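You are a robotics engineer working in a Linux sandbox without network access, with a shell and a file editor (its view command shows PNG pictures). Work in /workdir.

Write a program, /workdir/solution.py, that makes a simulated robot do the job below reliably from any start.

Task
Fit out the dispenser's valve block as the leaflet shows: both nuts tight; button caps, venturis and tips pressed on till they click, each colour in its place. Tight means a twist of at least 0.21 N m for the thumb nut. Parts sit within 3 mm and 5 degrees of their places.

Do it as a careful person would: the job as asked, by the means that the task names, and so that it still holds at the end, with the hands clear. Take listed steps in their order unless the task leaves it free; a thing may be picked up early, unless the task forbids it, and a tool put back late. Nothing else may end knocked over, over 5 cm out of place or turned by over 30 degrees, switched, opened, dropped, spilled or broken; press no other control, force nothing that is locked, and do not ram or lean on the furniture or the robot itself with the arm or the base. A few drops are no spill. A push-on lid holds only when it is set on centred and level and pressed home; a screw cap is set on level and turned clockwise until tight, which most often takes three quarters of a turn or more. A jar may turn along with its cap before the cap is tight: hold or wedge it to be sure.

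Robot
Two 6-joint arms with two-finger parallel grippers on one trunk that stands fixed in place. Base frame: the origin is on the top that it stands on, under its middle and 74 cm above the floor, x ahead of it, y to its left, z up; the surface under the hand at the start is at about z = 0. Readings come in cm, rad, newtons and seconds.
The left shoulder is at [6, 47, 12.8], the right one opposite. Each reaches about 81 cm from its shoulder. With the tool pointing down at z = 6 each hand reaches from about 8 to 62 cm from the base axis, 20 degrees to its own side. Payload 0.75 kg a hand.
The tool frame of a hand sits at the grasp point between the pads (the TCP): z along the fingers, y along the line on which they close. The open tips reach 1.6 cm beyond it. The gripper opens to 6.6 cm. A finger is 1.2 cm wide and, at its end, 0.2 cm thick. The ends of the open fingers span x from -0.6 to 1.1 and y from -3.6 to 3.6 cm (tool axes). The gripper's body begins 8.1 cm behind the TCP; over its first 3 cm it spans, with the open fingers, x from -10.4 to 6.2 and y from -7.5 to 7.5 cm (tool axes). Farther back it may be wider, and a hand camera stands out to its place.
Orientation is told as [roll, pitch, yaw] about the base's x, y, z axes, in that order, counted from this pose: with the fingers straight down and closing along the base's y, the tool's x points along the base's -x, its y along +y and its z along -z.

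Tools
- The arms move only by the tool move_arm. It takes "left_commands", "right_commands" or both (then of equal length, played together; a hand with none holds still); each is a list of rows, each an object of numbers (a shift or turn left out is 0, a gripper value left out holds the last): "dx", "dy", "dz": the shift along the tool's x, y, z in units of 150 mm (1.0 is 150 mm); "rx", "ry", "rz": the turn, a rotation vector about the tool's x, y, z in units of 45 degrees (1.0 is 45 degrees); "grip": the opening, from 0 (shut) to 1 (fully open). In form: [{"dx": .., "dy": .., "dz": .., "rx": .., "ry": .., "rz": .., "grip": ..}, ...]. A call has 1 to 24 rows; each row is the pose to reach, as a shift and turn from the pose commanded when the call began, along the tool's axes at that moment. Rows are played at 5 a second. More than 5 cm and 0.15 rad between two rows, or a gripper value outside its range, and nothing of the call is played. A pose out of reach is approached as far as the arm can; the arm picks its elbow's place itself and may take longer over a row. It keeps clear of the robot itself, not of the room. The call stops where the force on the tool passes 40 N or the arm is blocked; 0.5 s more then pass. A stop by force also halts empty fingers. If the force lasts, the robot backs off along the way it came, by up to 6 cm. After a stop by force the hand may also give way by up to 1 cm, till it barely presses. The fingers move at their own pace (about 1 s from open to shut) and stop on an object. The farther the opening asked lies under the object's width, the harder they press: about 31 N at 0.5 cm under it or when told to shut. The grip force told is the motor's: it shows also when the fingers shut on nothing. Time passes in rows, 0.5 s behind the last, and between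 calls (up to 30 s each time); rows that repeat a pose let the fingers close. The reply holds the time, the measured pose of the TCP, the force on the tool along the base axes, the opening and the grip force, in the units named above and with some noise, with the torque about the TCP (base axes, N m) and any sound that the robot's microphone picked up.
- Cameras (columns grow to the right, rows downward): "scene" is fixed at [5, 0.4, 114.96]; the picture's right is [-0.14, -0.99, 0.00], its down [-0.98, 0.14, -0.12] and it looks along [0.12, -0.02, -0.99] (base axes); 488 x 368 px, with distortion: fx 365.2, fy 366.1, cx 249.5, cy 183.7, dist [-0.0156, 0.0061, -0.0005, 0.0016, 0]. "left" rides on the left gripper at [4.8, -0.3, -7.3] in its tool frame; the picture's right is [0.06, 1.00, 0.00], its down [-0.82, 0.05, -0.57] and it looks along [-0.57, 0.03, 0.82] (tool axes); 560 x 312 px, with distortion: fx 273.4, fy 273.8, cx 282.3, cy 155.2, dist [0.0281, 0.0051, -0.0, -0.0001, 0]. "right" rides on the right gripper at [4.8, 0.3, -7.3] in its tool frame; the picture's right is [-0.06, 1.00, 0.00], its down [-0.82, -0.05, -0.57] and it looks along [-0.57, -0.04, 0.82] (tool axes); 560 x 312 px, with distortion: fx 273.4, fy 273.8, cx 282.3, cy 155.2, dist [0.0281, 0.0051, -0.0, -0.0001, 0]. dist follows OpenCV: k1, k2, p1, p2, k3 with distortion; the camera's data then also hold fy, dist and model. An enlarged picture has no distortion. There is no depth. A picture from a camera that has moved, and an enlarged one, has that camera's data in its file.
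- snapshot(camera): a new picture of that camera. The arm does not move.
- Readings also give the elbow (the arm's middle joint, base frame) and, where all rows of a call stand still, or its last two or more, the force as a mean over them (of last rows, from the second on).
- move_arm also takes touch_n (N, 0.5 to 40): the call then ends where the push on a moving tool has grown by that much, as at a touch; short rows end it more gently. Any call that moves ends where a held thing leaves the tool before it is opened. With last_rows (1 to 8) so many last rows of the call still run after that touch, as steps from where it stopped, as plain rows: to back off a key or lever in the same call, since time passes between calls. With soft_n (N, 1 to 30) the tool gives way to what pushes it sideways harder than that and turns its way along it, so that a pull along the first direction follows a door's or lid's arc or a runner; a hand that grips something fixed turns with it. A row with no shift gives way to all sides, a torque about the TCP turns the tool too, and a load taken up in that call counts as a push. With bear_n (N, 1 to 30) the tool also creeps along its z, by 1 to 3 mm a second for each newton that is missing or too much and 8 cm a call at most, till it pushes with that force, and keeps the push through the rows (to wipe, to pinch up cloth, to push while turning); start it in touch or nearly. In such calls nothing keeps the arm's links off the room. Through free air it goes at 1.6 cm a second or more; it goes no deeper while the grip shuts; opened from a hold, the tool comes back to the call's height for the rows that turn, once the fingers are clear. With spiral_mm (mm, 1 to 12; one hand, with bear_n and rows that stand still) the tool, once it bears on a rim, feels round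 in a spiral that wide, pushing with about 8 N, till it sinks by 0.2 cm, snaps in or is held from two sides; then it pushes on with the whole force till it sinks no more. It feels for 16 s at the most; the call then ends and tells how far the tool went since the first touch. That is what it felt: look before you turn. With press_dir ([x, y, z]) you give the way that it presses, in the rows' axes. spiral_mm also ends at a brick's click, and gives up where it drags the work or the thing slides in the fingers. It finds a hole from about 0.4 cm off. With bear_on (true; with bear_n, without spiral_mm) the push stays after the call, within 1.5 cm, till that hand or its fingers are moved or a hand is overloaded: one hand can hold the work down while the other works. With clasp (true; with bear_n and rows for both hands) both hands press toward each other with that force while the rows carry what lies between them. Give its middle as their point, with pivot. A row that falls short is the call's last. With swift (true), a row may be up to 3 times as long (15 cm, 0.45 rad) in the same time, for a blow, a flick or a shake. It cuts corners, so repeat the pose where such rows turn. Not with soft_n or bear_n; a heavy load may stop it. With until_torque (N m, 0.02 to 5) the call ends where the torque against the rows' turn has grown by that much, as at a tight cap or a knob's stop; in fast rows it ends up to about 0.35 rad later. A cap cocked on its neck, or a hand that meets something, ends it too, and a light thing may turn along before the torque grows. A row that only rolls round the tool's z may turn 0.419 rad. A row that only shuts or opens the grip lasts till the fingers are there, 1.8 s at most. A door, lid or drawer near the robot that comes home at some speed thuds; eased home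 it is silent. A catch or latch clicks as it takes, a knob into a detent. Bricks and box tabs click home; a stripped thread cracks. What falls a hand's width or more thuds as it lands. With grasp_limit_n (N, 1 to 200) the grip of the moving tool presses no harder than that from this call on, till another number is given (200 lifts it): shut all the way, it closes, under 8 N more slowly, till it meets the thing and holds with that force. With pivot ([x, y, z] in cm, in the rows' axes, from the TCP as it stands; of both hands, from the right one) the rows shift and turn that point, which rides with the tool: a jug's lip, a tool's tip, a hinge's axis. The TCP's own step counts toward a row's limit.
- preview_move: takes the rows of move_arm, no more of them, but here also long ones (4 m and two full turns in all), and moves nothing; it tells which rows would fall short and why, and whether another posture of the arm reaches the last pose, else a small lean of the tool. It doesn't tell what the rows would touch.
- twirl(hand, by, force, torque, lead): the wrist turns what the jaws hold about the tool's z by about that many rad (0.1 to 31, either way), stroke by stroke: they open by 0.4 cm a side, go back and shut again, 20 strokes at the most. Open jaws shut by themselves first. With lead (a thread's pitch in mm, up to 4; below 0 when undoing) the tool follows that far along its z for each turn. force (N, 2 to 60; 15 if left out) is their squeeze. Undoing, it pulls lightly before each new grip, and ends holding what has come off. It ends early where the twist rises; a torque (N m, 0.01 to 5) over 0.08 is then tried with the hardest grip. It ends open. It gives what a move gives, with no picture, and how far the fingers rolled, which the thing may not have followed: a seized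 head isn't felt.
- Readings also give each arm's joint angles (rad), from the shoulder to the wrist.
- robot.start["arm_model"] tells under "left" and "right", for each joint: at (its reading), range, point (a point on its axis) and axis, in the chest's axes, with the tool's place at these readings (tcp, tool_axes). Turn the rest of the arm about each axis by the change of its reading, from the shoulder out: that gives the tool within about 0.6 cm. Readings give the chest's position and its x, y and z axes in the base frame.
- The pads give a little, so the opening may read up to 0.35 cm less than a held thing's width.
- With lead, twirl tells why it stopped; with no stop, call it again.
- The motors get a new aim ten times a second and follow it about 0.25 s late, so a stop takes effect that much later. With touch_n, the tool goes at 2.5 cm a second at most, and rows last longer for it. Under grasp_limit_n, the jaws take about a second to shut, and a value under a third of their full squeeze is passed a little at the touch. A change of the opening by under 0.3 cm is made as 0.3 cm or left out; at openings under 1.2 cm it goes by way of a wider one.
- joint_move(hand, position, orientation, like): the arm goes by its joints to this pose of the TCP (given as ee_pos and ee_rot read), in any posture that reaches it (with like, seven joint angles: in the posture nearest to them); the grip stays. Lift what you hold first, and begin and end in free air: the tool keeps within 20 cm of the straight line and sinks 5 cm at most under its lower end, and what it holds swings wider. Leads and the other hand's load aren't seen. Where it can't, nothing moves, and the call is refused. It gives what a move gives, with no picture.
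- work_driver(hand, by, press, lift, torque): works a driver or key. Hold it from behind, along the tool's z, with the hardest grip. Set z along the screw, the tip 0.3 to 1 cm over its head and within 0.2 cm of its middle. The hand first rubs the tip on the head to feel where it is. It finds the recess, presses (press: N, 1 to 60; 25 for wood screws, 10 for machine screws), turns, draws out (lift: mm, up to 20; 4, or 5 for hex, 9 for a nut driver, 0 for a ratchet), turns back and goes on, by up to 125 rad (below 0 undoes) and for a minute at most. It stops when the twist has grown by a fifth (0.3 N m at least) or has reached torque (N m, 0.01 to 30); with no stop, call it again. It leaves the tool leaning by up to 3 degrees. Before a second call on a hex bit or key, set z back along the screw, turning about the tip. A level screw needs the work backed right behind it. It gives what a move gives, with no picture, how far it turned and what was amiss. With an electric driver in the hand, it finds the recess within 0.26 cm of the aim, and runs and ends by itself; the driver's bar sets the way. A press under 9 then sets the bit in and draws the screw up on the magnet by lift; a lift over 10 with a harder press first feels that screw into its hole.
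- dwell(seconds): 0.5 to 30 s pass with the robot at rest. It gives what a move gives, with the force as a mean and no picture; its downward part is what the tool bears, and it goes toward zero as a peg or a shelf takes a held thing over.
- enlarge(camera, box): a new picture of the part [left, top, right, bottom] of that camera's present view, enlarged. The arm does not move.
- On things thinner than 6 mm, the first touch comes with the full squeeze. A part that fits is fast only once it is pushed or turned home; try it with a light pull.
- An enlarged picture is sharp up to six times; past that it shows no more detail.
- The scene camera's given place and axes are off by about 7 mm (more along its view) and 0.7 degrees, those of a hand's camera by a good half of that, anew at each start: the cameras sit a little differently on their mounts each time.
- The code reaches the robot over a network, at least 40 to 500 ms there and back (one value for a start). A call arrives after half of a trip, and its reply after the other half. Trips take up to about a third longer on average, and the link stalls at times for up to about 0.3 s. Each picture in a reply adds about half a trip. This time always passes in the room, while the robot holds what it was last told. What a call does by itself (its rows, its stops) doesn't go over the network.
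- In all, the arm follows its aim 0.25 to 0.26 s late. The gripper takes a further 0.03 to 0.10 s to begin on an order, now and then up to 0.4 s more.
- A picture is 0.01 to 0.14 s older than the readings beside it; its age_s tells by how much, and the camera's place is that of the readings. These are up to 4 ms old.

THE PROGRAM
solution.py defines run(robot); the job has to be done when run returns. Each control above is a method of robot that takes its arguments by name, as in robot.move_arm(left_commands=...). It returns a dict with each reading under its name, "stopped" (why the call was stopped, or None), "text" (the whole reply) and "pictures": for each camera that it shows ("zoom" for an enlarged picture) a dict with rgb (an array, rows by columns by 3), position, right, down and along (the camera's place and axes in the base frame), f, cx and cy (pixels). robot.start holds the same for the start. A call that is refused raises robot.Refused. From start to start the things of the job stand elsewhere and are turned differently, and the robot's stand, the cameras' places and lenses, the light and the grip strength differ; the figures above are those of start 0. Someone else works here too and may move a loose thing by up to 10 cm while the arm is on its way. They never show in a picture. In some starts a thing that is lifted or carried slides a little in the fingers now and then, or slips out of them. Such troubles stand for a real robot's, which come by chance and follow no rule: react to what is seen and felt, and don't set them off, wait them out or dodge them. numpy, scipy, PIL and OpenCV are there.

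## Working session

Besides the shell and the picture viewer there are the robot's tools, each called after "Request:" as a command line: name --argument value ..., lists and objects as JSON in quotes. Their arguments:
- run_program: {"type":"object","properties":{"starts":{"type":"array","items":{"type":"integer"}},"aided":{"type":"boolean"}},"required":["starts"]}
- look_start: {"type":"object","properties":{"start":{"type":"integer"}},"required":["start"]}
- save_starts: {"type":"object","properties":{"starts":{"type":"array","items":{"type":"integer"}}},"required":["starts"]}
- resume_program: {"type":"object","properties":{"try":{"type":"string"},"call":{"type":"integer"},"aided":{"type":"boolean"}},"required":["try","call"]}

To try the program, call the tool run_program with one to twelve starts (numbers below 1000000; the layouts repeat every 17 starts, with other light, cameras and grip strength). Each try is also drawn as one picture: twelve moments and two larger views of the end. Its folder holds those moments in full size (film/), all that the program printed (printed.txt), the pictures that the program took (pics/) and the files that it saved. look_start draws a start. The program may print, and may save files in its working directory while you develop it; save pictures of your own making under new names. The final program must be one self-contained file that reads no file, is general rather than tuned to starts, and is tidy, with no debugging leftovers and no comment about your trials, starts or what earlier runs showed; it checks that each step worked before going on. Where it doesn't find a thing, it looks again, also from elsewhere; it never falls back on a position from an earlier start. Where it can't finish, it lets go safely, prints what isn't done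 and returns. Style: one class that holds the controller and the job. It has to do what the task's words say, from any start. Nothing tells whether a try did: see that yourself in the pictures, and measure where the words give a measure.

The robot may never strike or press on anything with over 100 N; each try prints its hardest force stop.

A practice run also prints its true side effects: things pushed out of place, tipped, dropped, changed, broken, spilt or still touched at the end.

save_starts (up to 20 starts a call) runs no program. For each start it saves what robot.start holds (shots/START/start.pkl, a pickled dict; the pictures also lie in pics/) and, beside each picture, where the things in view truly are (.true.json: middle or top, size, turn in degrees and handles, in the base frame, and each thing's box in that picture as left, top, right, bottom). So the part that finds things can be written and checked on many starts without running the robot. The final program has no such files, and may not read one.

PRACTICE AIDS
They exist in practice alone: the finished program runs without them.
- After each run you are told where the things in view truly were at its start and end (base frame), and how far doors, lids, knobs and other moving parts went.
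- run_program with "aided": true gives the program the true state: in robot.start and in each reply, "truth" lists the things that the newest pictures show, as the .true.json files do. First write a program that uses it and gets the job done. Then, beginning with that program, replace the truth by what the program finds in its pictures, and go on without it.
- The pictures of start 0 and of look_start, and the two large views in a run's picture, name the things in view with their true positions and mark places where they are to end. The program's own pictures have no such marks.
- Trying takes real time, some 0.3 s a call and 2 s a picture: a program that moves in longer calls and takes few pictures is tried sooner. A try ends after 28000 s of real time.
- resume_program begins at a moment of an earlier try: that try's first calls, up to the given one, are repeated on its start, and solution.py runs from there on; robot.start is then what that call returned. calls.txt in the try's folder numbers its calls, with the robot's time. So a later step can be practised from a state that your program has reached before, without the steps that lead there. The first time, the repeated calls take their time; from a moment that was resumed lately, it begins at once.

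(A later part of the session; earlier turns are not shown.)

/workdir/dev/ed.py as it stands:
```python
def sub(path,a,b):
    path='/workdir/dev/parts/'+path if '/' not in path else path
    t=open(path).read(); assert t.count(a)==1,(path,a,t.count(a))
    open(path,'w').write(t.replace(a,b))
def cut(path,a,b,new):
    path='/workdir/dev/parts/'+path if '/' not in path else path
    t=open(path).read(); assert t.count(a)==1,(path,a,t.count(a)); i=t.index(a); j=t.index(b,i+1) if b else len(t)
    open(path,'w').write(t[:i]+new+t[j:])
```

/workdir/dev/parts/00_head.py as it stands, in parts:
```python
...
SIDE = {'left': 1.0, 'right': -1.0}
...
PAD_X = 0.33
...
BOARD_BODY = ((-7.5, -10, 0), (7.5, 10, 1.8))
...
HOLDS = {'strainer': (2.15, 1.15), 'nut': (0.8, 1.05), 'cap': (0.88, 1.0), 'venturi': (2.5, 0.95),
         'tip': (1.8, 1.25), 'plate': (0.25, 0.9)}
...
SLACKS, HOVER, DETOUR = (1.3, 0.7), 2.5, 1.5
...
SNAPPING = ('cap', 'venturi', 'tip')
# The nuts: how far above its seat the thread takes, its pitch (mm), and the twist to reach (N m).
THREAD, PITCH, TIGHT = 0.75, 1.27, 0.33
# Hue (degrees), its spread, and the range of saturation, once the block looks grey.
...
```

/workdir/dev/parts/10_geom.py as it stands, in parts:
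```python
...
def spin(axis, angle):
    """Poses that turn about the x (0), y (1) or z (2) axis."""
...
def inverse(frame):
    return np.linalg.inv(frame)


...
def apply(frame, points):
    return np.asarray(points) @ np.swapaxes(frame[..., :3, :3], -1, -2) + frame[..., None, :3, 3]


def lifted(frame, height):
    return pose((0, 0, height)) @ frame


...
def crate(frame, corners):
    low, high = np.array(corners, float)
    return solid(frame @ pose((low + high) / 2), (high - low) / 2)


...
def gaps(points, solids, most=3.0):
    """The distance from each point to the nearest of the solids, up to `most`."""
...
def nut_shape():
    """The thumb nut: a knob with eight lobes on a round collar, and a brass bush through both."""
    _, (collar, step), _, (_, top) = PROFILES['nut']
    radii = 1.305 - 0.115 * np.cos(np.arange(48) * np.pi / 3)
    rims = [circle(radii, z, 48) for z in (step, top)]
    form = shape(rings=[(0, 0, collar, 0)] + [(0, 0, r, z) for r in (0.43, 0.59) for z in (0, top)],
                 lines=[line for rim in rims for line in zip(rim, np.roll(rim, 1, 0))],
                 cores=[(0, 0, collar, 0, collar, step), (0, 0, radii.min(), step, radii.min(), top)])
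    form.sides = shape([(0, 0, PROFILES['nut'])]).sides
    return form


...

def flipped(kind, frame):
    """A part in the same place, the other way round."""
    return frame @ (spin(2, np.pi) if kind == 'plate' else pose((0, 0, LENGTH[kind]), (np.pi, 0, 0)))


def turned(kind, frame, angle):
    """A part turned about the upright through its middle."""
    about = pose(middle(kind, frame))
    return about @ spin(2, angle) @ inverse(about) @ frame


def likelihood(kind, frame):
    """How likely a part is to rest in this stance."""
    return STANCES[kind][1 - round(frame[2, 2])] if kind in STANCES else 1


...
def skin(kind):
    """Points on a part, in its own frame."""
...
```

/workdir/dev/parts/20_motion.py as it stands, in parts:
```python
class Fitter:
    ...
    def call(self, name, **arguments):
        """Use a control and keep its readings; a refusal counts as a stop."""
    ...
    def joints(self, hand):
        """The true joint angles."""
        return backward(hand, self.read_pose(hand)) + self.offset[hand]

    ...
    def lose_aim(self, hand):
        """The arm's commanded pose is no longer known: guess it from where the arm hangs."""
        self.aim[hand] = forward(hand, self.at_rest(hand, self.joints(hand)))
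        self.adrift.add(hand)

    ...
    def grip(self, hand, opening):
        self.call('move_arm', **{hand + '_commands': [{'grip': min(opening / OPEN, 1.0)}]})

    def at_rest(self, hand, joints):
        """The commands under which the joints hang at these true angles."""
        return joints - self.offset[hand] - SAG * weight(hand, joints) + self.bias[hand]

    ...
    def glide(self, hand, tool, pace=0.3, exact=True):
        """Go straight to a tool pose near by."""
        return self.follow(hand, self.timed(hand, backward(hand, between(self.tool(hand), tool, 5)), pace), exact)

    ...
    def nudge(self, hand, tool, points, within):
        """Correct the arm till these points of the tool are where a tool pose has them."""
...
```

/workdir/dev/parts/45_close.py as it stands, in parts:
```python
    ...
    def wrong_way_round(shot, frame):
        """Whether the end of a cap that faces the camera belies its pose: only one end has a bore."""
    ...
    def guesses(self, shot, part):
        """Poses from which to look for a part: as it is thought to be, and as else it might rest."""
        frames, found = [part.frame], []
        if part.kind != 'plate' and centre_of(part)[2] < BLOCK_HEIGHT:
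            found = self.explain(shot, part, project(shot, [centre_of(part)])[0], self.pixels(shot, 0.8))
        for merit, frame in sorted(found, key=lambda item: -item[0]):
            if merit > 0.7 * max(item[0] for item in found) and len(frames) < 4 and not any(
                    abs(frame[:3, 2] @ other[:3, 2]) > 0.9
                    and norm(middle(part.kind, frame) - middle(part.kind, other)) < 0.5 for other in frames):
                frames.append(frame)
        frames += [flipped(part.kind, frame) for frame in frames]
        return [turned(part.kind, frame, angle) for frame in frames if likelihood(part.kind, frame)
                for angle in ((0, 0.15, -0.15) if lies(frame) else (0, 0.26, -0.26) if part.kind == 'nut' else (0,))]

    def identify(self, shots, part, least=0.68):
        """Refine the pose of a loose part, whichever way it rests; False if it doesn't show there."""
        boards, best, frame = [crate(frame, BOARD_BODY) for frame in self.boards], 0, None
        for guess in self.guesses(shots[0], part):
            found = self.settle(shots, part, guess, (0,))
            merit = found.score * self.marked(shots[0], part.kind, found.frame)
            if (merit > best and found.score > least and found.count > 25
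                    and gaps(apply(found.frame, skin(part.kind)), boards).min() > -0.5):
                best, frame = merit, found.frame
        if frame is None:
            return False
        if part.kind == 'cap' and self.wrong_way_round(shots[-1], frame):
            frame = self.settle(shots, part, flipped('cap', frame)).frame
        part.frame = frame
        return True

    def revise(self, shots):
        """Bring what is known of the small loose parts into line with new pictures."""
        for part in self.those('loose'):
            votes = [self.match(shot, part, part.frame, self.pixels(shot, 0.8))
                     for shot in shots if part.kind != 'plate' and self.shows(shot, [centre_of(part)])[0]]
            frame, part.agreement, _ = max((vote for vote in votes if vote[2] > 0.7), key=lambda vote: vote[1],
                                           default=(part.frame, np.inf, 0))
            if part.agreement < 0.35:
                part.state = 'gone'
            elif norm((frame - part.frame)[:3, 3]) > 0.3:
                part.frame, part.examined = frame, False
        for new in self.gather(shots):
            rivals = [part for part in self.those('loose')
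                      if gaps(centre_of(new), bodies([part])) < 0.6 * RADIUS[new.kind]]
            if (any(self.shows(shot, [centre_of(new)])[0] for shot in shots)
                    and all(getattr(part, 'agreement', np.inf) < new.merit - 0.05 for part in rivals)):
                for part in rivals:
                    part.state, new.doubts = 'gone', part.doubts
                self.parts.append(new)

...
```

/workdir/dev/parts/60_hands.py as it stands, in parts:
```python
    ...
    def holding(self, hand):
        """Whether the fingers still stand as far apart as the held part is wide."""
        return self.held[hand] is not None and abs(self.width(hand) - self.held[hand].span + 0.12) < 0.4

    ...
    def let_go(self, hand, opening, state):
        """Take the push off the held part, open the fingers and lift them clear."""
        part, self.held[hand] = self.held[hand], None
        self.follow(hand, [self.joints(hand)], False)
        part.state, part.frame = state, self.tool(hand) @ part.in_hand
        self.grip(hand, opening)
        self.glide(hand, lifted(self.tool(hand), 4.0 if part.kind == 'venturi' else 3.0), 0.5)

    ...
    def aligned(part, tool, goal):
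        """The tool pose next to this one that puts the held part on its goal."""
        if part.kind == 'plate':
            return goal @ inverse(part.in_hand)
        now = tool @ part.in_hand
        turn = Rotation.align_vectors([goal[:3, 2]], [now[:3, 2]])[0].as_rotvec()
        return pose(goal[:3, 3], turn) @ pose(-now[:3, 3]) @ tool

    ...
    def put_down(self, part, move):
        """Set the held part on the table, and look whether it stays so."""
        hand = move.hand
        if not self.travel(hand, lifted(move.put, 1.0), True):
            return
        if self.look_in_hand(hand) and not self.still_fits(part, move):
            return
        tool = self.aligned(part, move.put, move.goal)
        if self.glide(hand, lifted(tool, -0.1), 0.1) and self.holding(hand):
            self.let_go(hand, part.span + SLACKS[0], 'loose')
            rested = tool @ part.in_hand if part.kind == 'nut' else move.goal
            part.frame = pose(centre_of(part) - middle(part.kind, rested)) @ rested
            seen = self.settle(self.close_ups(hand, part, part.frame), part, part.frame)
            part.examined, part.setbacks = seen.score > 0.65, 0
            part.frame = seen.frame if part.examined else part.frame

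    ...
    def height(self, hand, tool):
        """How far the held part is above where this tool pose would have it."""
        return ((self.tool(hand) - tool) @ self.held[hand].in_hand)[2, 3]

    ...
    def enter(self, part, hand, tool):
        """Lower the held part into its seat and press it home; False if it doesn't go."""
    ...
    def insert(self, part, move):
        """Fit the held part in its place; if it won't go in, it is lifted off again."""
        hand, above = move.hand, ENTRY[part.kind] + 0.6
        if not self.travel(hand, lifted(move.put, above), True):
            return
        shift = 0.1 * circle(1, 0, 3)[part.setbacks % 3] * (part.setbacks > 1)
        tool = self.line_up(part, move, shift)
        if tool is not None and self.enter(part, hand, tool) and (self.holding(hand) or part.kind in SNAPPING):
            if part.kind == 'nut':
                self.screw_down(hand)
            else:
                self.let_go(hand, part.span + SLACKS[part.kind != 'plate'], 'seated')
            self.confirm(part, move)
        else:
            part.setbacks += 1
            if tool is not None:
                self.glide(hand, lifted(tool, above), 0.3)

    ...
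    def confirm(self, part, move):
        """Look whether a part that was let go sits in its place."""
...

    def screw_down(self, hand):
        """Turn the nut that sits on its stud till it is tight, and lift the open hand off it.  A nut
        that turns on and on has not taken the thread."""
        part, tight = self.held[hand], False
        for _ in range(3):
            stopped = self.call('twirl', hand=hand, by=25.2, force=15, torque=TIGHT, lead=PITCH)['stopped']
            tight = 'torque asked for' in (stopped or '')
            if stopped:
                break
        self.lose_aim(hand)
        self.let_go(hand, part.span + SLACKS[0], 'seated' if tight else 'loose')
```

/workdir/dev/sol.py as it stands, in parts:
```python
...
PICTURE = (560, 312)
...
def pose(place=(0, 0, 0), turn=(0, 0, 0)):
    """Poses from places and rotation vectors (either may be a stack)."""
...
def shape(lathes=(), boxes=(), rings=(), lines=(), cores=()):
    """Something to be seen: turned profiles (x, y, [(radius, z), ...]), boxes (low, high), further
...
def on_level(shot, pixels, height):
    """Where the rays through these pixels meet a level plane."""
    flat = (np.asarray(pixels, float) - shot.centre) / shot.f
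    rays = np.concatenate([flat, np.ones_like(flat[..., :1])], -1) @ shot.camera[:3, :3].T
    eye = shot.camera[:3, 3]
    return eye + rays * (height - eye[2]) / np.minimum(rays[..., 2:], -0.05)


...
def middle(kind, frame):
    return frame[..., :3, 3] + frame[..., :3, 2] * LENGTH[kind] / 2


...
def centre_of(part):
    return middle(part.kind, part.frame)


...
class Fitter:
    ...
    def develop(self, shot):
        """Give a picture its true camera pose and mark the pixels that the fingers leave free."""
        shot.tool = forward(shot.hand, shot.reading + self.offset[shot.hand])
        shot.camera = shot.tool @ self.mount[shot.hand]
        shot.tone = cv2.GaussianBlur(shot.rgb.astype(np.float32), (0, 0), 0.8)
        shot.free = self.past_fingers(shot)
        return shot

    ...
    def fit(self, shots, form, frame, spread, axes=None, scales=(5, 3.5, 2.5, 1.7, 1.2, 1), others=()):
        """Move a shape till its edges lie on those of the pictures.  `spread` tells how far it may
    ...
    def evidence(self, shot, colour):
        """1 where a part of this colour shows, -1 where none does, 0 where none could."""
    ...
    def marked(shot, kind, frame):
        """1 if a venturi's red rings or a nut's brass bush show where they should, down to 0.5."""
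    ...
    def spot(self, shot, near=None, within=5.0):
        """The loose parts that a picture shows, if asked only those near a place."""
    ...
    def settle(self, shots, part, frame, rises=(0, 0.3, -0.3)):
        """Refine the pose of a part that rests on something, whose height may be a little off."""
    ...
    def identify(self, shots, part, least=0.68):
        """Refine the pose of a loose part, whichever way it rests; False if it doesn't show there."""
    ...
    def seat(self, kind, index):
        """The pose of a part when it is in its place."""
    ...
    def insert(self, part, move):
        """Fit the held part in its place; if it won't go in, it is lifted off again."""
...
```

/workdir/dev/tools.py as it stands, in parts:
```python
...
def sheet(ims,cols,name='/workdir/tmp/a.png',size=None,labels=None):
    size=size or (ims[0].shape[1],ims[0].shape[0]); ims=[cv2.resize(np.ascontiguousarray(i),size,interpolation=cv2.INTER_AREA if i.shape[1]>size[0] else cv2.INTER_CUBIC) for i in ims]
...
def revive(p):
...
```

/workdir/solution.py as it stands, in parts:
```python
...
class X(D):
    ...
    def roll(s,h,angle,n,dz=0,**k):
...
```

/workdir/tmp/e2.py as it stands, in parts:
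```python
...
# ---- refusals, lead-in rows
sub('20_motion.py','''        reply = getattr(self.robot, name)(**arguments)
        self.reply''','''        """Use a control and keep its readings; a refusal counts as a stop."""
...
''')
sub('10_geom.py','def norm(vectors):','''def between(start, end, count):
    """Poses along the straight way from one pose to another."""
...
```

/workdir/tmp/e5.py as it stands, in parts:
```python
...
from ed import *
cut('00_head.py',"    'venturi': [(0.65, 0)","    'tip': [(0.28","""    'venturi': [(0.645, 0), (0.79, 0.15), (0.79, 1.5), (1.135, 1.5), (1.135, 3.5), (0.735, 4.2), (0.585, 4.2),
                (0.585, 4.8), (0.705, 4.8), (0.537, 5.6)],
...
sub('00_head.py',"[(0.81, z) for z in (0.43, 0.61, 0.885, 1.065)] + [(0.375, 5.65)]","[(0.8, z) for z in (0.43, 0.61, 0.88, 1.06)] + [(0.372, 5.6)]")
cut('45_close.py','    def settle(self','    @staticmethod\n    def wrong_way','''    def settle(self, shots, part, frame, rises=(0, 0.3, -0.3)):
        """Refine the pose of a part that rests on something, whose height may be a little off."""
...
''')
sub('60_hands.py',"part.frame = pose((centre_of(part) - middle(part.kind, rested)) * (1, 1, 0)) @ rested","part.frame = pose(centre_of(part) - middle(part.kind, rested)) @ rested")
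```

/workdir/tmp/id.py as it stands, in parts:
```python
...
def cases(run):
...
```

View /workdir/tmp/a.png

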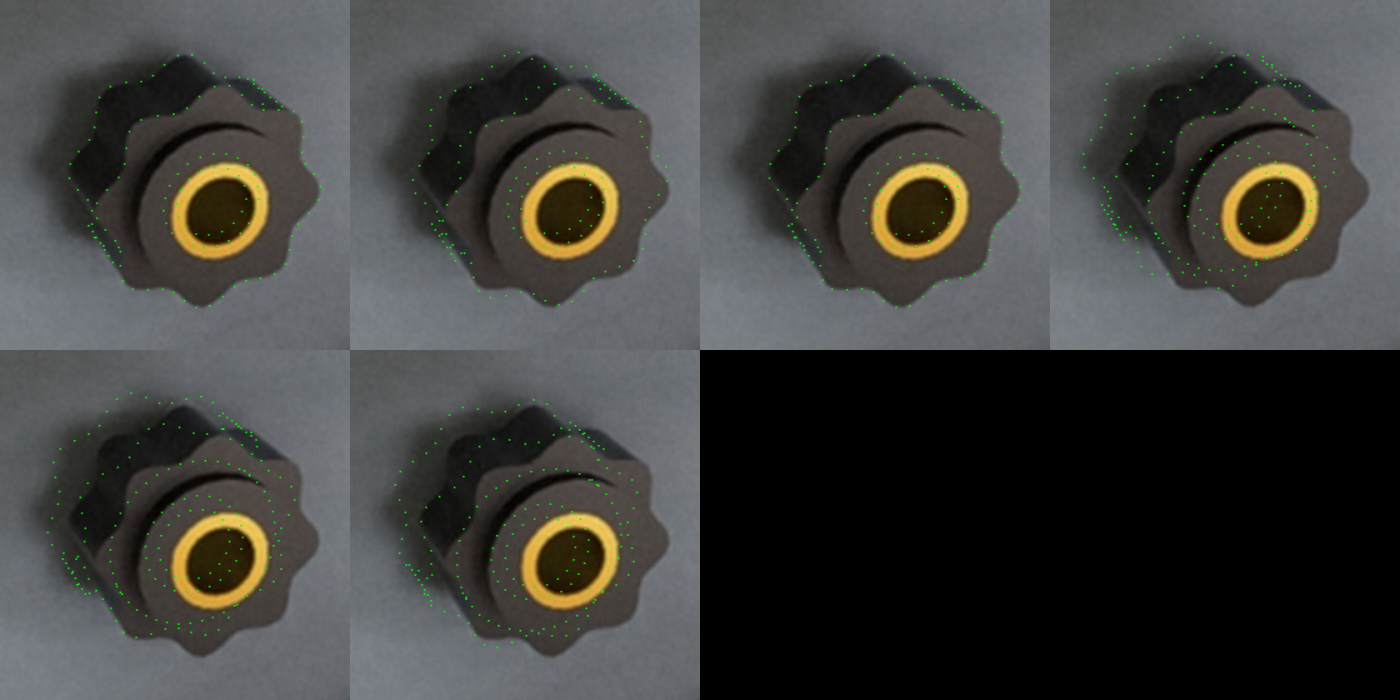

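```bash
cd /workdir; cat > tmp/n2.py <<'E'
import sys; sys.path.insert(0,'/workdir/dev'); sys.path.insert(0,'/workdir/tmp')
from tools import *
BUSH=shape(rings=[(0,0,r,z) for r in (0.43,0.59) for z in (0,1.5)],cores=[(0,0,1,0,1,1.5)])
for run in ('027_start15','026_start15','027_start8','026_start7'):
  s=revive(run+'/D.pkl'); s.parts=[]; n=0
  S=[x for x in s.shots if x.tag in('examine nut','take nut')]
  for a,b in zip(S,S[1:]):
    if not(b.call==a.call+1 and b.f>400) or n>7: continue
    sh=[s.develop(a),s.develop(b)]; c=on_level(b,np.array(PICTURE)/2,0.75)
    F=[p for p in s.spot(sh[0],c,2.5) if p.kind=='nut']
    if not F: continue
    part=F[0]; n+=1
    if not s.identify(sh,part): print('none'); continue
    f=s.settle(sh,part,part.frame); eye=a.camera[:3,3]
    g=part.frame@pose((0,0,1.8),(np.pi,0,0)); ray=middle('nut',g)-eye; g=pose(ray*(centre_of(part)[2]-middle('nut',g)[2])/ray[2])@g
    g=s.settle(sh,part,g)
    bs=[s.fit(sh,BUSH,x.frame,[1e-3]*6,scales=(1.5,)).score for x in (f,g)]
    print(run,a.call,a.tag,centre_of(part),'up' if f.frame[2,2]>0 else 'down',round(f.score,2),'other',round(g.score,2),np.round(bs,2))
E
python tmp/n2.py
```

```text
027_start15 258 examine nut [ 39.013 -19.884   0.743] up 0.88 other 0.63 [1.   0.51]
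027_start15 303 examine nut [ 32.825 -49.036   0.628] up 0.81 other 0.87 [0.49 1.  ]
027_start15 306 take nut [ 32.739 -49.029   0.753] down 0.82 other 0.66 [1.   0.28]
none
none
027_start15 491 take nut [ 44.063 -14.022   0.634] up 0.71 other 0.83 [0.36 1.  ]
027_start15 546 take nut [ 44.2   -13.922   0.596] up 0.68 other 0.82 [0.37 1.  ]
none
026_start15 263 examine nut [ 39.12  -19.927   0.748] up 0.86 other 0.6 [1. 1.]
026_start15 266 take nut [ 39.09  -20.016   0.732] up 0.92 other 0.59 [0.99 0.4 ]
026_start15 290 examine nut [ 32.79  -49.082   0.734] down 0.85 other 0.72 [1.   0.66]
026_start15 293 take nut [ 32.824 -49.078   0.732] down 0.86 other 0.74 [1.   0.65]
026_start15 313 take nut [13.922 -1.96   0.656] down 0.8 other 0.75 [1. 1.]
026_start15 334 take nut [42.107 14.15   0.749] down 0.86 other 0.73 [1.  0.4]
026_start15 450 examine nut [42.13  13.891  0.738] down 0.88 other 0.81 [1.   0.79]
026_start15 453 take nut [42.114 13.916  0.753] down 0.84 other 0.71 [1.   0.34]
027_start8 261 examine nut [ 38.4   -47.853   0.805] up 0.92 other 0.67 [1.  0.4]
027_start8 264 take nut [ 38.55  -47.764   0.838] up 0.91 other 0.64 [1.   0.51]
027_start8 292 examine nut [ 20.839 -51.828   0.796] up 0.92 other 0.61 [1.   0.49]
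027_start8 296 examine nut [ 20.969 -51.755   0.819] up 0.87 other 0.57 [1.   0.47]
none
027_start8 316 examine nut [ 20.906 -51.736   0.775] up 0.86 other 0.62 [1.   0.51]
none
none
026_start7 259 examine nut [ 39.176 -44.01    0.723] up 0.85 other 0.68 [1. 1.]
026_start7 262 take nut [ 39.169 -44.05    0.748] up 0.94 other 0.67 [1.   0.44]
026_start7 288 examine nut [ 25.438 -18.992   0.688] up 0.9 other 0.73 [1.   0.82]
026_start7 291 take nut [ 25.359 -18.896   0.74 ] up 0.86 other 0.54 [1.  0.3]
026_start7 308 take nut [14.147  0.122  0.687] up 0.84 other 0.59 [1. 1.]
026_start7 328 take nut [20.017 29.928  0.716] up 0.91 other 0.63 [1.   0.43]
```

```bash
cd /workdir; cat > tmp/e1.py <<'E'
import sys; sys.path.insert(0,'dev')
from ed import *
sub('00_head.py','''# The nuts: how far above its seat the thread takes, its pitch (mm), and the twist to reach (N m).
THREAD, PITCH, TIGHT = 0.75, 1.27, 0.33''','''# The nuts: how far above its seat the thread takes, its pitch, the angle from lobe to lobe,
# and the twists (N m) at which a nut counts as snug and to which it is then tightened.
THREAD, PITCH, LOBE, SNUG, TIGHT = 0.75, 0.127, np.pi / 4, 0.12, 0.36''')
cut('10_geom.py','def flipped(','def turned(','''def flipped(kind, frame, eye):
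    """A part the other way round, resting where its bulk looks the same from the eye."""
    if kind == 'plate':
        return frame @ spin(2, np.pi)
    other = frame @ pose((0, 0, 2 * HOLDS[kind][0]), (np.pi, 0, 0))
    ray = middle(kind, other) - eye
    return pose(ray * (middle(kind, frame) - middle(kind, other))[2] / ray[2]) @ other


''')
sub('10_geom.py','for r in (0.43, 0.59) for z in (0, top)]','for r in (0.43, 0.59) for z in (0, top)] * 2')
sub('45_close.py','frames += [flipped(part.kind, frame) for frame in frames]','frames += [flipped(part.kind, frame, shot.camera[:3, 3]) for frame in frames]')
cut('45_close.py','    def identify(','    def revise(','''    def identify(self, shots, part, least=0.68):
        """Refine the pose of a loose part, whichever way it rests; False if it doesn't show there."""
        def judge(guess):
            found = self.settle(shots, part, guess, (0,))
            sound = (found.count > 25 and likelihood(part.kind, guess)
                     and gaps(apply(found.frame, skin(part.kind)), boards).min() > -0.5)
            found.merit = found.score * self.marked(shots[0], part.kind, found.frame) if sound else 0
            return found

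        boards, eye = [crate(frame, BOARD_BODY) for frame in self.boards], shots[0].camera[:3, 3]
        best = max(map(judge, self.guesses(shots[0], part)), key=lambda found: found.merit)
        best, other = sorted((best, judge(flipped(part.kind, best.frame, eye))), key=lambda found: -found.merit)
        if not best.merit or best.score < least:
            return False
        part.frame = (other if part.kind == 'cap' and self.wrong_way_round(shots[-1], best.frame) else best).frame
        return True

''')
sub('60_hands.py','part.examined, part.setbacks = seen.score > 0.65, 0\n            part.frame = seen.frame if part.examined else part.frame',
 'part.frame = seen.frame if seen.score > 0.65 else part.frame\n            part.examined, part.setbacks = seen.score > 0.65 and not part.setbacks, 0')
cut('60_hands.py','        if tool is not None and self.enter(','        else:\n            part.setbacks += 1','''        if (tool is not None and self.enter(part, hand, tool) and (self.holding(hand) or part.kind in SNAPPING)
                and (part.kind != 'nut' or self.screw_down(hand, tool @ part.in_hand))):
            self.let_go(hand, part.span + SLACKS[part.kind != 'plate'], 'seated')
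            self.confirm(part, move)
''')
sub('60_hands.py','self.glide(hand, lifted(tool, above), 0.3)','self.glide(hand, lifted(self.tool(hand), above - self.height(hand, tool)), 0.3)')
s=open('dev/parts/60_hands.py').read(); s=s[:s.index('    def screw_down(')]+'''    def regrip(self, hand, seat, rise, off_axis):
        """Open the fingers, roll them back lobe by lobe as far as the wrist goes, and take the nut anew."""
        part, sense = self.held[hand], -SIDE[hand]
        self.grip(hand, part.span + SLACKS[0])
        self.roll(hand, -LOBE * int((sense * self.joints(hand)[5] + 2.8) / LOBE), 15)
        part.in_hand = pose((off_axis, 0, sum(HOLDS['nut']) + 0.15), (0, np.pi, 0))
        tool = self.aligned(part, self.tool(hand), pose(seat[:3, 3] + (0, 0, rise)))
        self.nudge(hand, tool, [(0, 0, 1)], 0.08)
        self.grip(hand, 0)

    def screw_down(self, hand, seat):
        """Run the nut down its stud, stroke by stroke, and when it is snug tighten it with the middle of
        the pads.  False if it turns on and on."""
        rise, snug, torques_left = THREAD, False, [TIGHT, 0.85 * TIGHT, 0.75 * TIGHT]
        while rise > -0.4 and torques_left:
            self.regrip(hand, seat, max(rise, 0), PAD_X * snug)
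            if not self.holding(hand):
                break
            if snug and self.roll(hand, LOBE, 24, pivot=[PAD_X, 0, 0], until_torque=torques_left.pop(0)):
                return True
            sink = PITCH * 0.75
            snug = self.roll(hand, 6 * LOBE, 24, sink * (rise > 0), until_torque=SNUG) if not snug else False
            rise -= sink
        return False

'''
open('dev/parts/60_hands.py','w').write(s)
sub('20_motion.py','    def at_rest(self','''    def roll(self, hand, angle, count, sink=0.0, **options):
        """Turn the tool about its z in so many rows; True if the turn was ended by the torque asked for."""
        rows = [{'rz': share * angle * 4 / np.pi, 'dz': share * sink / 15}
                for share in np.linspace(0, 1, count + 1)[1:].tolist()]
        stopped = self.call('move_arm', **{hand + '_commands': rows}, **options)['stopped']
        pivot = pose(options.get('pivot', (0, 0, 0)))
        self.aim[hand] = self.aim[hand] @ pivot @ pose((0, 0, sink), (0, 0, angle)) @ inverse(pivot)
        if stopped or 'short by' in self.reply['text']:
            self.lose_aim(hand)
        return 'torque grew' in (stopped or '')

    def at_rest(self''')
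E
python tmp/e1.py; python dev/build.py; grep -n "torque grew" runs/030_start15/log.txt | head -1 | cut -c1-250; python tmp/id.py all 027_start8 026_start7 | cut -c1-170; python tmp/id.py nut 027_start15 026_start15 | cut -c1-170
```

```text
34:[315 581] TEXT move_arm stopped in row 11 (right hand): the torque grew by the amount asked; the commanded pose is now the measured one stopped in row 11 (right hand): the torque grew by the amount asked; the commanded pose is now the measured one
start8 133 strainer/pale[21.6 44.1  1.4]^:0.85 -> ^ slant 0.25 ^@1:0.98 v@1:0.38 0.4s
start8 157 strainer/pale[31.  10.6  1.4]^:0.81 -> ^ slant 0.29 ^@1:0.99 v@1:0.38 0.4s
start8 182 strainer/pale[46.9 33.2  1.4]^:0.79 -> ^ slant 0.28 ^@1:0.94 v@1:0.38 L150@1:0.34 L120@1:0.32 1.8s
start8 209 strainer/pale[ 8.  10.9  1.4]^:0.76 -> ^ slant 0.17 ^@1:0.92 v@1:0.36 0.2s
start8 236 plate/slate[ 32.7 -10.9   1.9]^:1.00 -> ^ slant 0.16 ^@2:0.82 0.1s
start8 259 nut/black[ 38.8 -47.7   0.8]^:0.81 -> ^ slant 0.60 ^@1:0.94 L150@1:0.51 L-30@1:0.51 v@1:0.51 3.4s
start8 288 nut/black[ 20.9 -51.7   0.8]^:0.80 -> ^ slant 0.55 ^@1:0.94 v@1:0.63 L60@1:0.41 L-120@1:0.41 3.3s
start8 293 nut/black[ 21.3 -52.2   0.8]^:0.80 -> False slant 0.46 ^@1:0.45 v@1:0.42 v@0:0.38 1.3s
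start8 297 nut/black[ 21.3 -52.2   0.8]^:0.80 -> False slant 0.46 ^@1:0.41 v@1:0.41 v@0:0.36 1.3s
start8 308 nut/black[ 21.  -51.9   0.8]^:0.83 -> ^ slant 0.70 ^@1:0.93 v@1:0.64 1.1s
start8 311 nut/black[ 21.2 -52.2   0.8]^:0.83 -> False slant 0.51 ^@1:0.9 v@0:0.4 v@1:0.38 1.2s
start8 314 nut/black[ 21.2 -52.2   0.8]^:0.83 -> False slant 0.35 ^@1:0.89 v@1:0.45 L180@2:0.44 L-180@1:0.41 2.3s
start8 325 nut/black[ 21.  -52.    0.8]^:0.83 -> ^ slant 0.88 ^@1:0.8 v@1:0.72 1.2s
start8 374 cap/green[ 40.9 -25.    0.9]^:0.92 -> ^ slant 0.57 ^@1:0.83 v@1:0.7 L-150@1:0.59 L-180@1:0.58 2.2s
start8 406 cap/red[ 24.2 -27.1   0.9]^:0.85 -> ^ slant 0.45 ^@1:0.9 v@1:0.72 L30@1:0.56 L-150@1:0.56 2.2s
start8 430 cap/yellow[ 14.2 -36.3   0.9]^:0.78 -> ^ slant 0.53 ^@1:0.9 v@1:0.7 L90@1:0.68 L60@1:0.67 2.2s
start8 466 cap/blue[ 31.5 -43.8   2.7]^:0.75 -> ^ slant 0.52 ^@3:0.88 v@3:0.66 L120@3:0.59 L-60@3:0.57 2.3s
start8 494 venturi/black[44.8 43.4  1.1]L30:0.84 -> False slant 0.26 L30@1:0.51 L-150@1:0.28 1.0s
start8 543 venturi/black[ 2.  25.6  1.1]L-150:0.84 -> L-145 slant 0.32 L-150@1:0.93 L30@1:0.27 0.8s
start8 603 venturi/black[39.5 16.8  1.1]L-15:0.72 -> L-9 slant 0.24 L0@1:0.93 L180@1:0.27 L150@1:0.2 0.8s
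start8 622 venturi/black[42.1 32.   1.3]L45:0.72 -> L45 slant 0.26 L60@1:0.92 L30@1:0.47 L-150@1:0.26 L-120@1:0.22 1.7s
start8 671 venturi/black[16.1 31.6  1.1]L-75:0.71 -> L-79 slant 0.27 L-90@1:0.9 L120@1:0.24 L90@1:0.22 0.8s
start8 716 tip/purple[ 37.3 -35.5   0.8]L165:0.90 -> L163 slant 0.30 L150@1:0.92 L0@1:0.53 L-30@1:0.46 0.6s
start8 757 tip/teal[ 12.4 -24.    0.8]L150:0.87 -> L154 slant 0.39 L150@1:0.9 L-150@1:0.56 L-30@1:0.53 L0@0:0.52 2.6s
start8 823 tip/pink[ 39.3 -39.9   0.8]L-115:0.85 -> L-113 slant 0.29 L-120@1:0.86 L60@1:0.54 v@2:0.46 L-90@1:0.46 1.3s
start8 863 tip/orange[ 20.3 -29.3   0.8]L-166:0.70 -> L-165 slant 0.25 L-180@1:0.8 L0@1:0.52 L-150@3:0.51 L-180@3:0.49 1.5s
start7 124 strainer/pale[54.5 33.4  1.4]^:0.88 -> ^ slant 0.26 ^@1:0.97 v@1:0.4 0.3s
start7 149 strainer/pale[12.1 34.2  1.4]^:0.85 -> ^ slant 0.25 ^@1:0.98 v@1:0.4 0.3s
start7 174 strainer/pale[27.2 27.6  1.4]^:0.82 -> ^ slant 0.24 ^@1:0.94 v@3:0.51 ^@3:0.39 v@1:0.36 2.1s
start7 197 strainer/pale[20.4 51.1  1.4]^:0.78 -> ^ slant 0.26 ^@1:0.99 v@1:0.39 L-180@1:0.37 L-150@1:0.36 2.1s
start7 225 plate/slate[46.2  1.8  1.8]^:1.00 -> ^ slant 0.17 ^@2:0.95 0.1s
start7 256 nut/black[ 39.1 -44.1   0.8]^:0.81 -> ^ slant 0.26 ^@1:0.88 v@1:0.69 L-180@1:0.49 L150@1:0.48 3.7s
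start7 284 nut/black[ 25.6 -18.9   0.7]^:0.66 -> ^ slant 0.22 ^@1:0.92 v@1:0.74 L-150@1:0.56 L30@1:0.53 3.4s
start7 348 cap/red[ 39.6 -33.1   2.7]^:0.93 -> ^ slant 0.26 ^@3:0.91 v@2:0.8 L30@3:0.58 L60@3:0.54 2.2s
start7 374 cap/blue[ 46.  -19.3   0.9]^:0.87 -> ^ slant 0.29 ^@1:0.84 v@1:0.7 L-90@1:0.54 L150@1:0.5 2.2s
start7 404 cap/yellow[ 25.5 -40.6   0.9]^:0.87 -> ^ slant 0.29 ^@1:0.83 v@1:0.8 L180@1:0.55 L-150@1:0.54 2.2s
start7 429 cap/green[ 32.3 -45.5   1.3]L75:0.84 -> L81 slant 0.85 L90@1:0.96 L-120@1:0.69 L-90@1:0.68 ^@1:0.61 1.8s
start7 475 venturi/black[51.8 44.6  1.1]L180:0.87 -> L177 slant 0.25 L180@1:0.93 L0@1:0.26 0.7s
start7 496 venturi/black[44.1 15.9  1.1]L45:0.87 -> L45 slant 0.27 L60@1:0.94 L30@1:0.52 L0@1:0.43 L-150@1:0.26 2.6s
start7 526 venturi/black[21.6 21.6  1.1]L180:0.84 -> L178 slant 0.36 L180@1:0.91 L-180@1:0.61 L0@1:0.26 0.8s
start7 572 venturi/black[12.2 21.3  1.1]L-75:0.84 -> L-75 slant 0.23 L-60@1:0.94 L120@1:0.3 L90@1:0.25 0.7s
start7 657 venturi/black[46.  38.3  1.1]L-90:0.73 -> False slant 0.28 L-120@1:0.61 L-90@1:0.55 L-60@1:0.46 L30@1:0.38 3.8s
start7 725 tip/purple[ 23.2 -27.9   0.8]L-60:0.90 -> L-56 slant 0.24 L-60@1:0.95 L-60@0:0.65 L120@0:0.6 L120@1:0.57 1.1s
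start7 777 tip/pink[ 50.5 -22.7   0.8]L83:0.86 -> L83 slant 0.26 L90@1:0.94 L-90@1:0.54 0.5s
start7 848 tip/teal[ 52.1 -27.    0.7]L-91:0.86 -> L-90 slant 0.23 L-90@1:0.86 L90@1:0.56 L120@1:0.54 L-60@1:0.42 1.2s
start7 893 tip/orange[36.1 -9.3  0.8]L90:0.83 -> L89 slant 0.55 L90@1:0.82 L-90@1:0.63 L-60@1:0.57 L-120@1:0.57 2.5s
start7 904 tip/orange[36.3 -9.3  0.8]L89:0.83 -> L89 slant 0.51 L90@1:0.92 L-90@0:0.68 L-90@1:0.65 L-30@0:0.57 2.3s
start7 916 tip/orange[36.3 -9.4  0.8]L88:0.83 -> L89 slant 0.50 L90@1:0.94 L-90@1:0.68 L-60@1:0.57 L60@1:0.55 2.5s
start7 940 tip/orange[13.8  4.1  0.8]L-135:0.83 -> L-132 slant 0.17 L-120@1:0.96 L60@1:0.51 L30@1:0.48 L90@1:0.35 1.9s
start15 255 nut/black[ 39.2 -20.    0.8]^:0.83 -> ^ slant 0.52 ^@1:0.91 v@1:0.63 L0@1:0.38 L-180@1:0.37 2.2s
start15 280 nut/black[ 31.8 -15.9   8.7]^:0.83 -> ^ slant 0.51 ^@9:0.9 v@9:0.66 0.8s
start15 301 nut/black[ 33.  -49.2   0.7]^:0.71 -> v slant 0.54 v@1:0.91 ^@1:0.74 1.1s
start15 669 nut/black[ 44.  -14.    0.9]^:0.71 -> v slant 0.55 v@1:0.92 ^@1:0.73 0.9s
start15 1889 nut/black[ 46.2 -13.9   0.8]^:0.71 -> v slant 0.50 v@1:0.88 ^@0:0.71 ^@1:0.67 0.9s
start15 2133 nut/black[ 45.9 -13.9   0.6]^:0.71 -> v slant 0.55 v@1:0.89 ^@0:0.72 0.9s
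start15 2158 nut/black[42.  14.   1.4]L-135:0.71 -> False slant 0.24 L-120@1:0.44 L60@1:0.41 L-150@1:0.38 L90@1:0.3 3.4s
start15 2161 nut/black[42.3 14.   1.4]L-135:0.71 -> L-135 slant 0.26 L-120@1:0.49 L60@1:0.42 L30@1:0.38 L120@1:0.33 4.6s
start15 260 nut/black[ 39.1 -20.1   0.8]^:0.84 -> ^ slant 0.23 ^@1:0.89 v@1:0.66 L-150@1:0.43 L30@1:0.43 2.1s
start15 286 nut/black[ 33.  -49.2   0.8]^:0.79 -> v slant 0.29 v@1:0.9 ^@1:0.72 L120@1:0.51 L90@1:0.43 2.2s
start15 356 nut/black[31.5 13.2  8.6]^:0.79 -> v slant 0.26 v@8:0.86 ^@9:0.76 v@9:0.68 0.9s
start15 448 nut/black[42.  13.9  0.8]^:0.79 -> v slant 0.25 v@1:0.9 ^@1:0.79 0.9s
start15 492 nut/black[31.6 13.2  8.6]^:0.79 -> v slant 0.25 v@8:0.87 ^@9:0.77 ^@8:0.75 0.8s
start15 535 nut/black[31.5 13.3  8.5]^:0.79 -> v slant 0.25 v@8:0.84 ^@9:0.76 v@9:0.68 0.9s
start15 566 nut/black[31.5 13.3  8.2]^:0.79 -> v slant 0.25 v@8:0.9 ^@8:0.71 0.8s
start15 594 nut/black[31.5 13.2  8.5]^:0.79 -> v slant 0.25 v@8:0.89 ^@9:0.75 0.9s
start15 642 nut/black[31.5 13.3  8.5]^:0.79 -> v slant 0.25 v@8:0.83 ^@9:0.74 0.9s
start15 695 nut/black[31.6 13.3  8.7]^:0.79 -> v slant 0.25 v@9:0.85 v@8:0.84 ^@9:0.73 0.9s
start15 717 nut/black[31.5 13.3  8.7]^:0.79 -> v slant 0.25 v@9:0.84 ^@9:0.7 0.8s
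start15 744 nut/black[31.6 13.3  8.6]^:0.79 -> v slant 0.24 v@8:0.86 ^@9:0.76 v@9:0.67 0.9s
start15 787 nut/black[31.6 13.3  8.7]^:0.79 -> v slant 0.25 v@8:0.84 v@9:0.83 ^@9:0.74 ^@8:0.71 0.8s
start15 811 nut/black[31.5 13.2  8.6]^:0.79 -> v slant 0.25 v@8:0.86 ^@9:0.75 v@9:0.68 0.9s
start15 864 nut/black[31.6 13.3  8.7]^:0.79 -> v slant 0.25 v@9:0.83 ^@9:0.74 ^@8:0.73 0.8s
start15 916 nut/black[31.5 13.3  8.6]^:0.79 -> v slant 0.25 v@8:0.83 ^@9:0.73 0.8s
```

```bash
cd /workdir; awk '/^\[28[89] /{f=1} /^\[36[0-9] /{f=0} f' runs/027_start8/log.txt | cut -c1-190; awk '/^\[494 /{f=1} /^\[52[0-9] /{f=0} f' runs/027_start8/log.txt | cut -c1-190; python dev/brief.py 027_start8 | cut -c1-160 | tail -25
```

```text
[288 612]  block 0.87 32 [ 0.06  0.03 -0.03] [ 0.04 -0.05 -0.01]
[288 612]  on seat 0.84 245 -0.0
[288 612] EXAMINE nut/black[ 20.9 -51.7   0.8]^:0.80
[293 619] revise - [] + []
[293 619]  identify False nut/black[ 21.3 -52.2   0.8]^:0.80 [0. 0. 0.] [0.48, 0.4]
[293 619]  identify False venturi/black[ 15.8 -51.2   1.1]L45:0.51 [0. 0. 0.] [0.53, 0.4]
[293 619] EXAMINE nut/black[ 21.3 -52.2   0.8]^:0.80
[297 628] revise - [] + []
[297 628]  identify False nut/black[ 21.3 -52.2   0.8]^:0.80 [0. 0. 0.] [0.46, 0.4]
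[297 628] EXAMINE nut/black[ 21.3 -52.2   0.8]^:0.80
[300 632] revise - [] + ['venturi/black[ 26.7 -51.3   1.1]L-165:0.65']
[300 632]  identify False nut/black[ 21.3 -52.2   0.8]^:0.80 [0. 0. 0.] [0.46, 0.4, 0.3]
[300 632]  identify False venturi/black[ 26.7 -51.3   1.1]L-165:0.65 [0. 0. 0.] [0.47, 0.4, 0.3]
[300 632] SURVEY () {'place': array([ 21.32, -52.2 ,   0.75]), 'radius': 13}
[308 645] revise - [] + ['nut/black[ 21.  -51.9   0.8]^:0.83']
[308 645] surveyed 2 True 14
[308 645] EXAMINE nut/black[ 21.  -51.9   0.8]^:0.83
[311 651] revise - [] + []
[311 651]  identify False nut/black[ 21.2 -52.2   0.8]^:0.83 [0. 0. 0.] [0.54, 0.4]
[311 651] EXAMINE nut/black[ 21.2 -52.2   0.8]^:0.83
[314 655] revise - [] + []
[314 655]  identify False nut/black[ 21.2 -52.2   0.8]^:0.83 [0. 0. 0.] [0.41]
[314 655] EXAMINE nut/black[ 21.2 -52.2   0.8]^:0.83
[317 660] revise - [] + []
[317 660]  identify False nut/black[ 21.2 -52.2   0.8]^:0.83 [0. 0. 0.] [0.51, 0.4, 0.3]
[317 660] SURVEY () {'place': array([ 21.17, -52.16,   0.75]), 'radius': 13}
[325 673] revise - [] + ['nut/black[ 21.  -52.    0.8]^:0.83', 'nut/black[ 21.1 -51.3   2.6]^:0.73', 'venturi/black[ 15.1 -52.1   1.1]L30:0.58']
[325 673] surveyed 2 True 16
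[325 673] EXAMINE nut/black[ 21.  -52.    0.8]^:0.83
[328 678] revise - [] + []
[328 678]  identify False nut/black[ 21.  -52.    0.8]^:0.83 [0. 0. 0.] [0.54, 0.4]
[328 678]  identify True nut/black[ 21.  -51.6   0.8]^:0.73 [-0.07 -0.26 -1.75] [0.92, 0.7, 0.6]
[328 678] PLAN nut/black[ 21.  -51.6   0.8]^:0.73 right 6.7 38 open 4.0 way 0 turn 0 put 38 [34.  8.  0.] [0. 0. 1.] None 0.2s
[329 682] TEXT move_arm None right hand out of reach, approached as far as the arm can: row 9 (row 9: the arm would meet the robot's body; short by 0.3 cm and 0.035 rad)
[329 682] NOTE travel failed right [ 21.05 -52.09   4.42] [ 21.12 -52.24   9.48]
[329 682] take loose [] [0. 0. 0.] w 3.99 0.0 [2.5, -1.4, 0.4]
[329 682] PLAN nut/black[ 21.  -51.6   0.8]^:0.73 right 6.9 38 open 3.4 way 0 turn 0 put 38 [34.  8.  0.] [0. 0. 1.] None 0.2s
[338 696] take held [0.88] [-0.01 -0.23  0.03] w 2.52 21.0 [-1.3, 1.4, -2.1]
[342 705]  in hand [0.84] [-0.03  0.06 -0.01] [-0.05 -0.04  0.08] w 2.52
[346 711]  let go [0.1, 0.6, 2.0] [34.    8.03  0.07] [-0.07  0.03 57.  ]
[348 711] put loose True [0.83] [-0.02  0.06  0.05]
[348 711] PLAN nut/black[34.   8.1  0.8]^:0.73 left 0.2 0 open 4.0 way 0 turn 0 put 0 [22.67  8.21  7.71] [0. 0. 1.] 0 0.1s
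[355 726]  nudge 0.15->0.04 in 2
[357 728] take held [0.92] [ 0.02 -0.13  0.03] w 2.52 21.1 [1.6, -0.9, -1.6]
[494 1055]  block 0.87 216 [-0.05  0.09 -0.01] [-0.07 -0.04 -0.04]
[494 1055]  on seat 0.96 142 -0.01
[494 1055] STEP END cap True
[494 1055] STEP venturi
[494 1055] checkpoint venturi real 574
[494 1055] EXAMINE venturi/black[44.8 43.4  1.1]L30:0.84
[498 1062] revise - [] + []
[498 1062]  identify True venturi/black[44.4 43.4  1.3]L26:0.84 [-0.02 -0.01  0.16] [0.91, 0.5]
[498 1062] PLAN venturi/black[44.4 43.4  1.3]L26:0.84 left 3.2 45 open 3.6 way 0 turn 0 put 45 [34.  4.  0.] [0. 0. 1.] None 0.5s
[504 1072] take held [0.92] [0.05 0.01 0.14] w 2.16 21.1 [0.7, 0.0, 0.0]
[508 1080]  in hand [0.89] [0.01 0.01 0.  ] [ 0.13 -0.2  -0.13] w 2.16
[512 1086]  let go [-0.9, -0.6, 3.2] [33.92  3.86  0.24] [-0.1   0.44 57.  ]
[514 1086] put loose True [0.89] [-0.09 -0.06  0.23]
[514 1086] PLAN venturi/black[33.9  3.9  3. ]^:0.84 right 0.2 7 open 3.6 way 0 turn 0 put 7 [ 17.82 -16.32   4.13] [0. 0. 1.] 3 0.1s
300  identify False venturi/black[ 26.7 -51.3 1.1]L-165:0.65 [0. 0. 0.] [0.47, 0.4, 0.3]
300  SURVEY () {'place': array([ 21.32, -52.2 , 0.75]), 'radius': 13}
311  identify False nut/black[ 21.2 -52.2 0.8]^:0.83 [0. 0. 0.] [0.54, 0.4]
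314  identify False nut/black[ 21.2 -52.2 0.8]^:0.83 [0. 0. 0.] [0.41]
317  identify False nut/black[ 21.2 -52.2 0.8]^:0.83 [0. 0. 0.] [0.51, 0.4, 0.3]
317  SURVEY () {'place': array([ 21.17, -52.16, 0.75]), 'radius': 13}
328  identify False nut/black[ 21. -52. 0.8]^:0.83 [0. 0. 0.] [0.54, 0.4]
329 nut/black TEXT move_arm None right hand out of reach, approached as far as the arm can: row 9 (row 9: the arm would meet the robot's body; short by 0.3 cm a
329 nut/black NOTE travel failed right [ 21.05 -52.09 4.42] [ 21.12 -52.24 9.48]
329 nut/black take loose [] [0. 0. 0.] w 3.99 0.0 [2.5, -1.4, 0.4]
434 cap/yellow TEXT move_arm None right hand out of reach, approached as far as the arm can: row 15 (row 15: the arm would meet the robot's body; short by 0.3 c
434 cap/yellow NOTE travel failed right [ 14.71 -35.69 4.23] [ 14.59 -35.64 4.53]
434 cap/yellow take loose [] [0. 0. 0.] w 3.89 0.0 [0.5, -0.2, 1.3]
437 cap/yellow TEXT move_arm None right hand out of reach, approached as far as the arm can: row 1 (row 1: the arm would meet the robot's body; short by 0.4 cm 
437 cap/yellow NOTE travel failed right [ 14.49 -35.65 4.33] [ 14.48 -35.92 7.42]
437 cap/yellow take loose [] [0. 0. 0.] w 3.89 0.1 [1.9, 0.6, -0.5]
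440 cap/yellow TEXT move_arm None right hand out of reach, approached as far as the arm can: row 2 (row 2: the arm would meet the robot's body; short by 0.6 cm 
440 cap/yellow NOTE travel failed right [ 14.9 -35.81 4.11] [ 14.6 -35.84 9.14]
440 cap/yellow take loose [] [0. 0. 0.] w 3.89 0.0 [0.3, 0.8, 2.1]
443 cap/yellow TEXT move_arm None right hand out of reach, approached as far as the arm can: row 9 (row 9: the arm would meet the robot's body; short by 0.4 cm 
443 cap/yellow NOTE travel failed right [ 14.15 -35.46 4.23] [ 14.24 -35.51 9.29]
443 cap/yellow take loose [] [0. 0. 0.] w 3.28 0.2 [0.5, 0.0, 1.8]
487 cap/blue STIR -0.01-> [-0. -0.05 -0.17] [-1.4, -1.6, 0.0]
594 venturi/black STIR 0.27-> [ 0.04 -0.01 -0.32] [0.4, 0.1, -0.9]
923  END real 905 [ done 19 {'take': 37, 'put': 13, 'exam': 26}
```

```bash
cd /workdir; cat > tmp/n3.py <<'E'
import sys; sys.path.insert(0,'/workdir/dev'); sys.path.insert(0,'/workdir/tmp')
from id import *
ims=[]
for call,s,p,shots in cases(sys.argv[1]):
    if call in map(int,sys.argv[2:]):
        sh=shots[0]; e=s.evidence(sh,p.colour); im=sh.rgb.copy()
        ims+=[sh.rgb, np.dstack([np.uint8((e+1)*127)]*3)]
sheet(ims,2)
E
python tmp/n3.py 027_start8 288 293 308
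```

```text
(no output)
```

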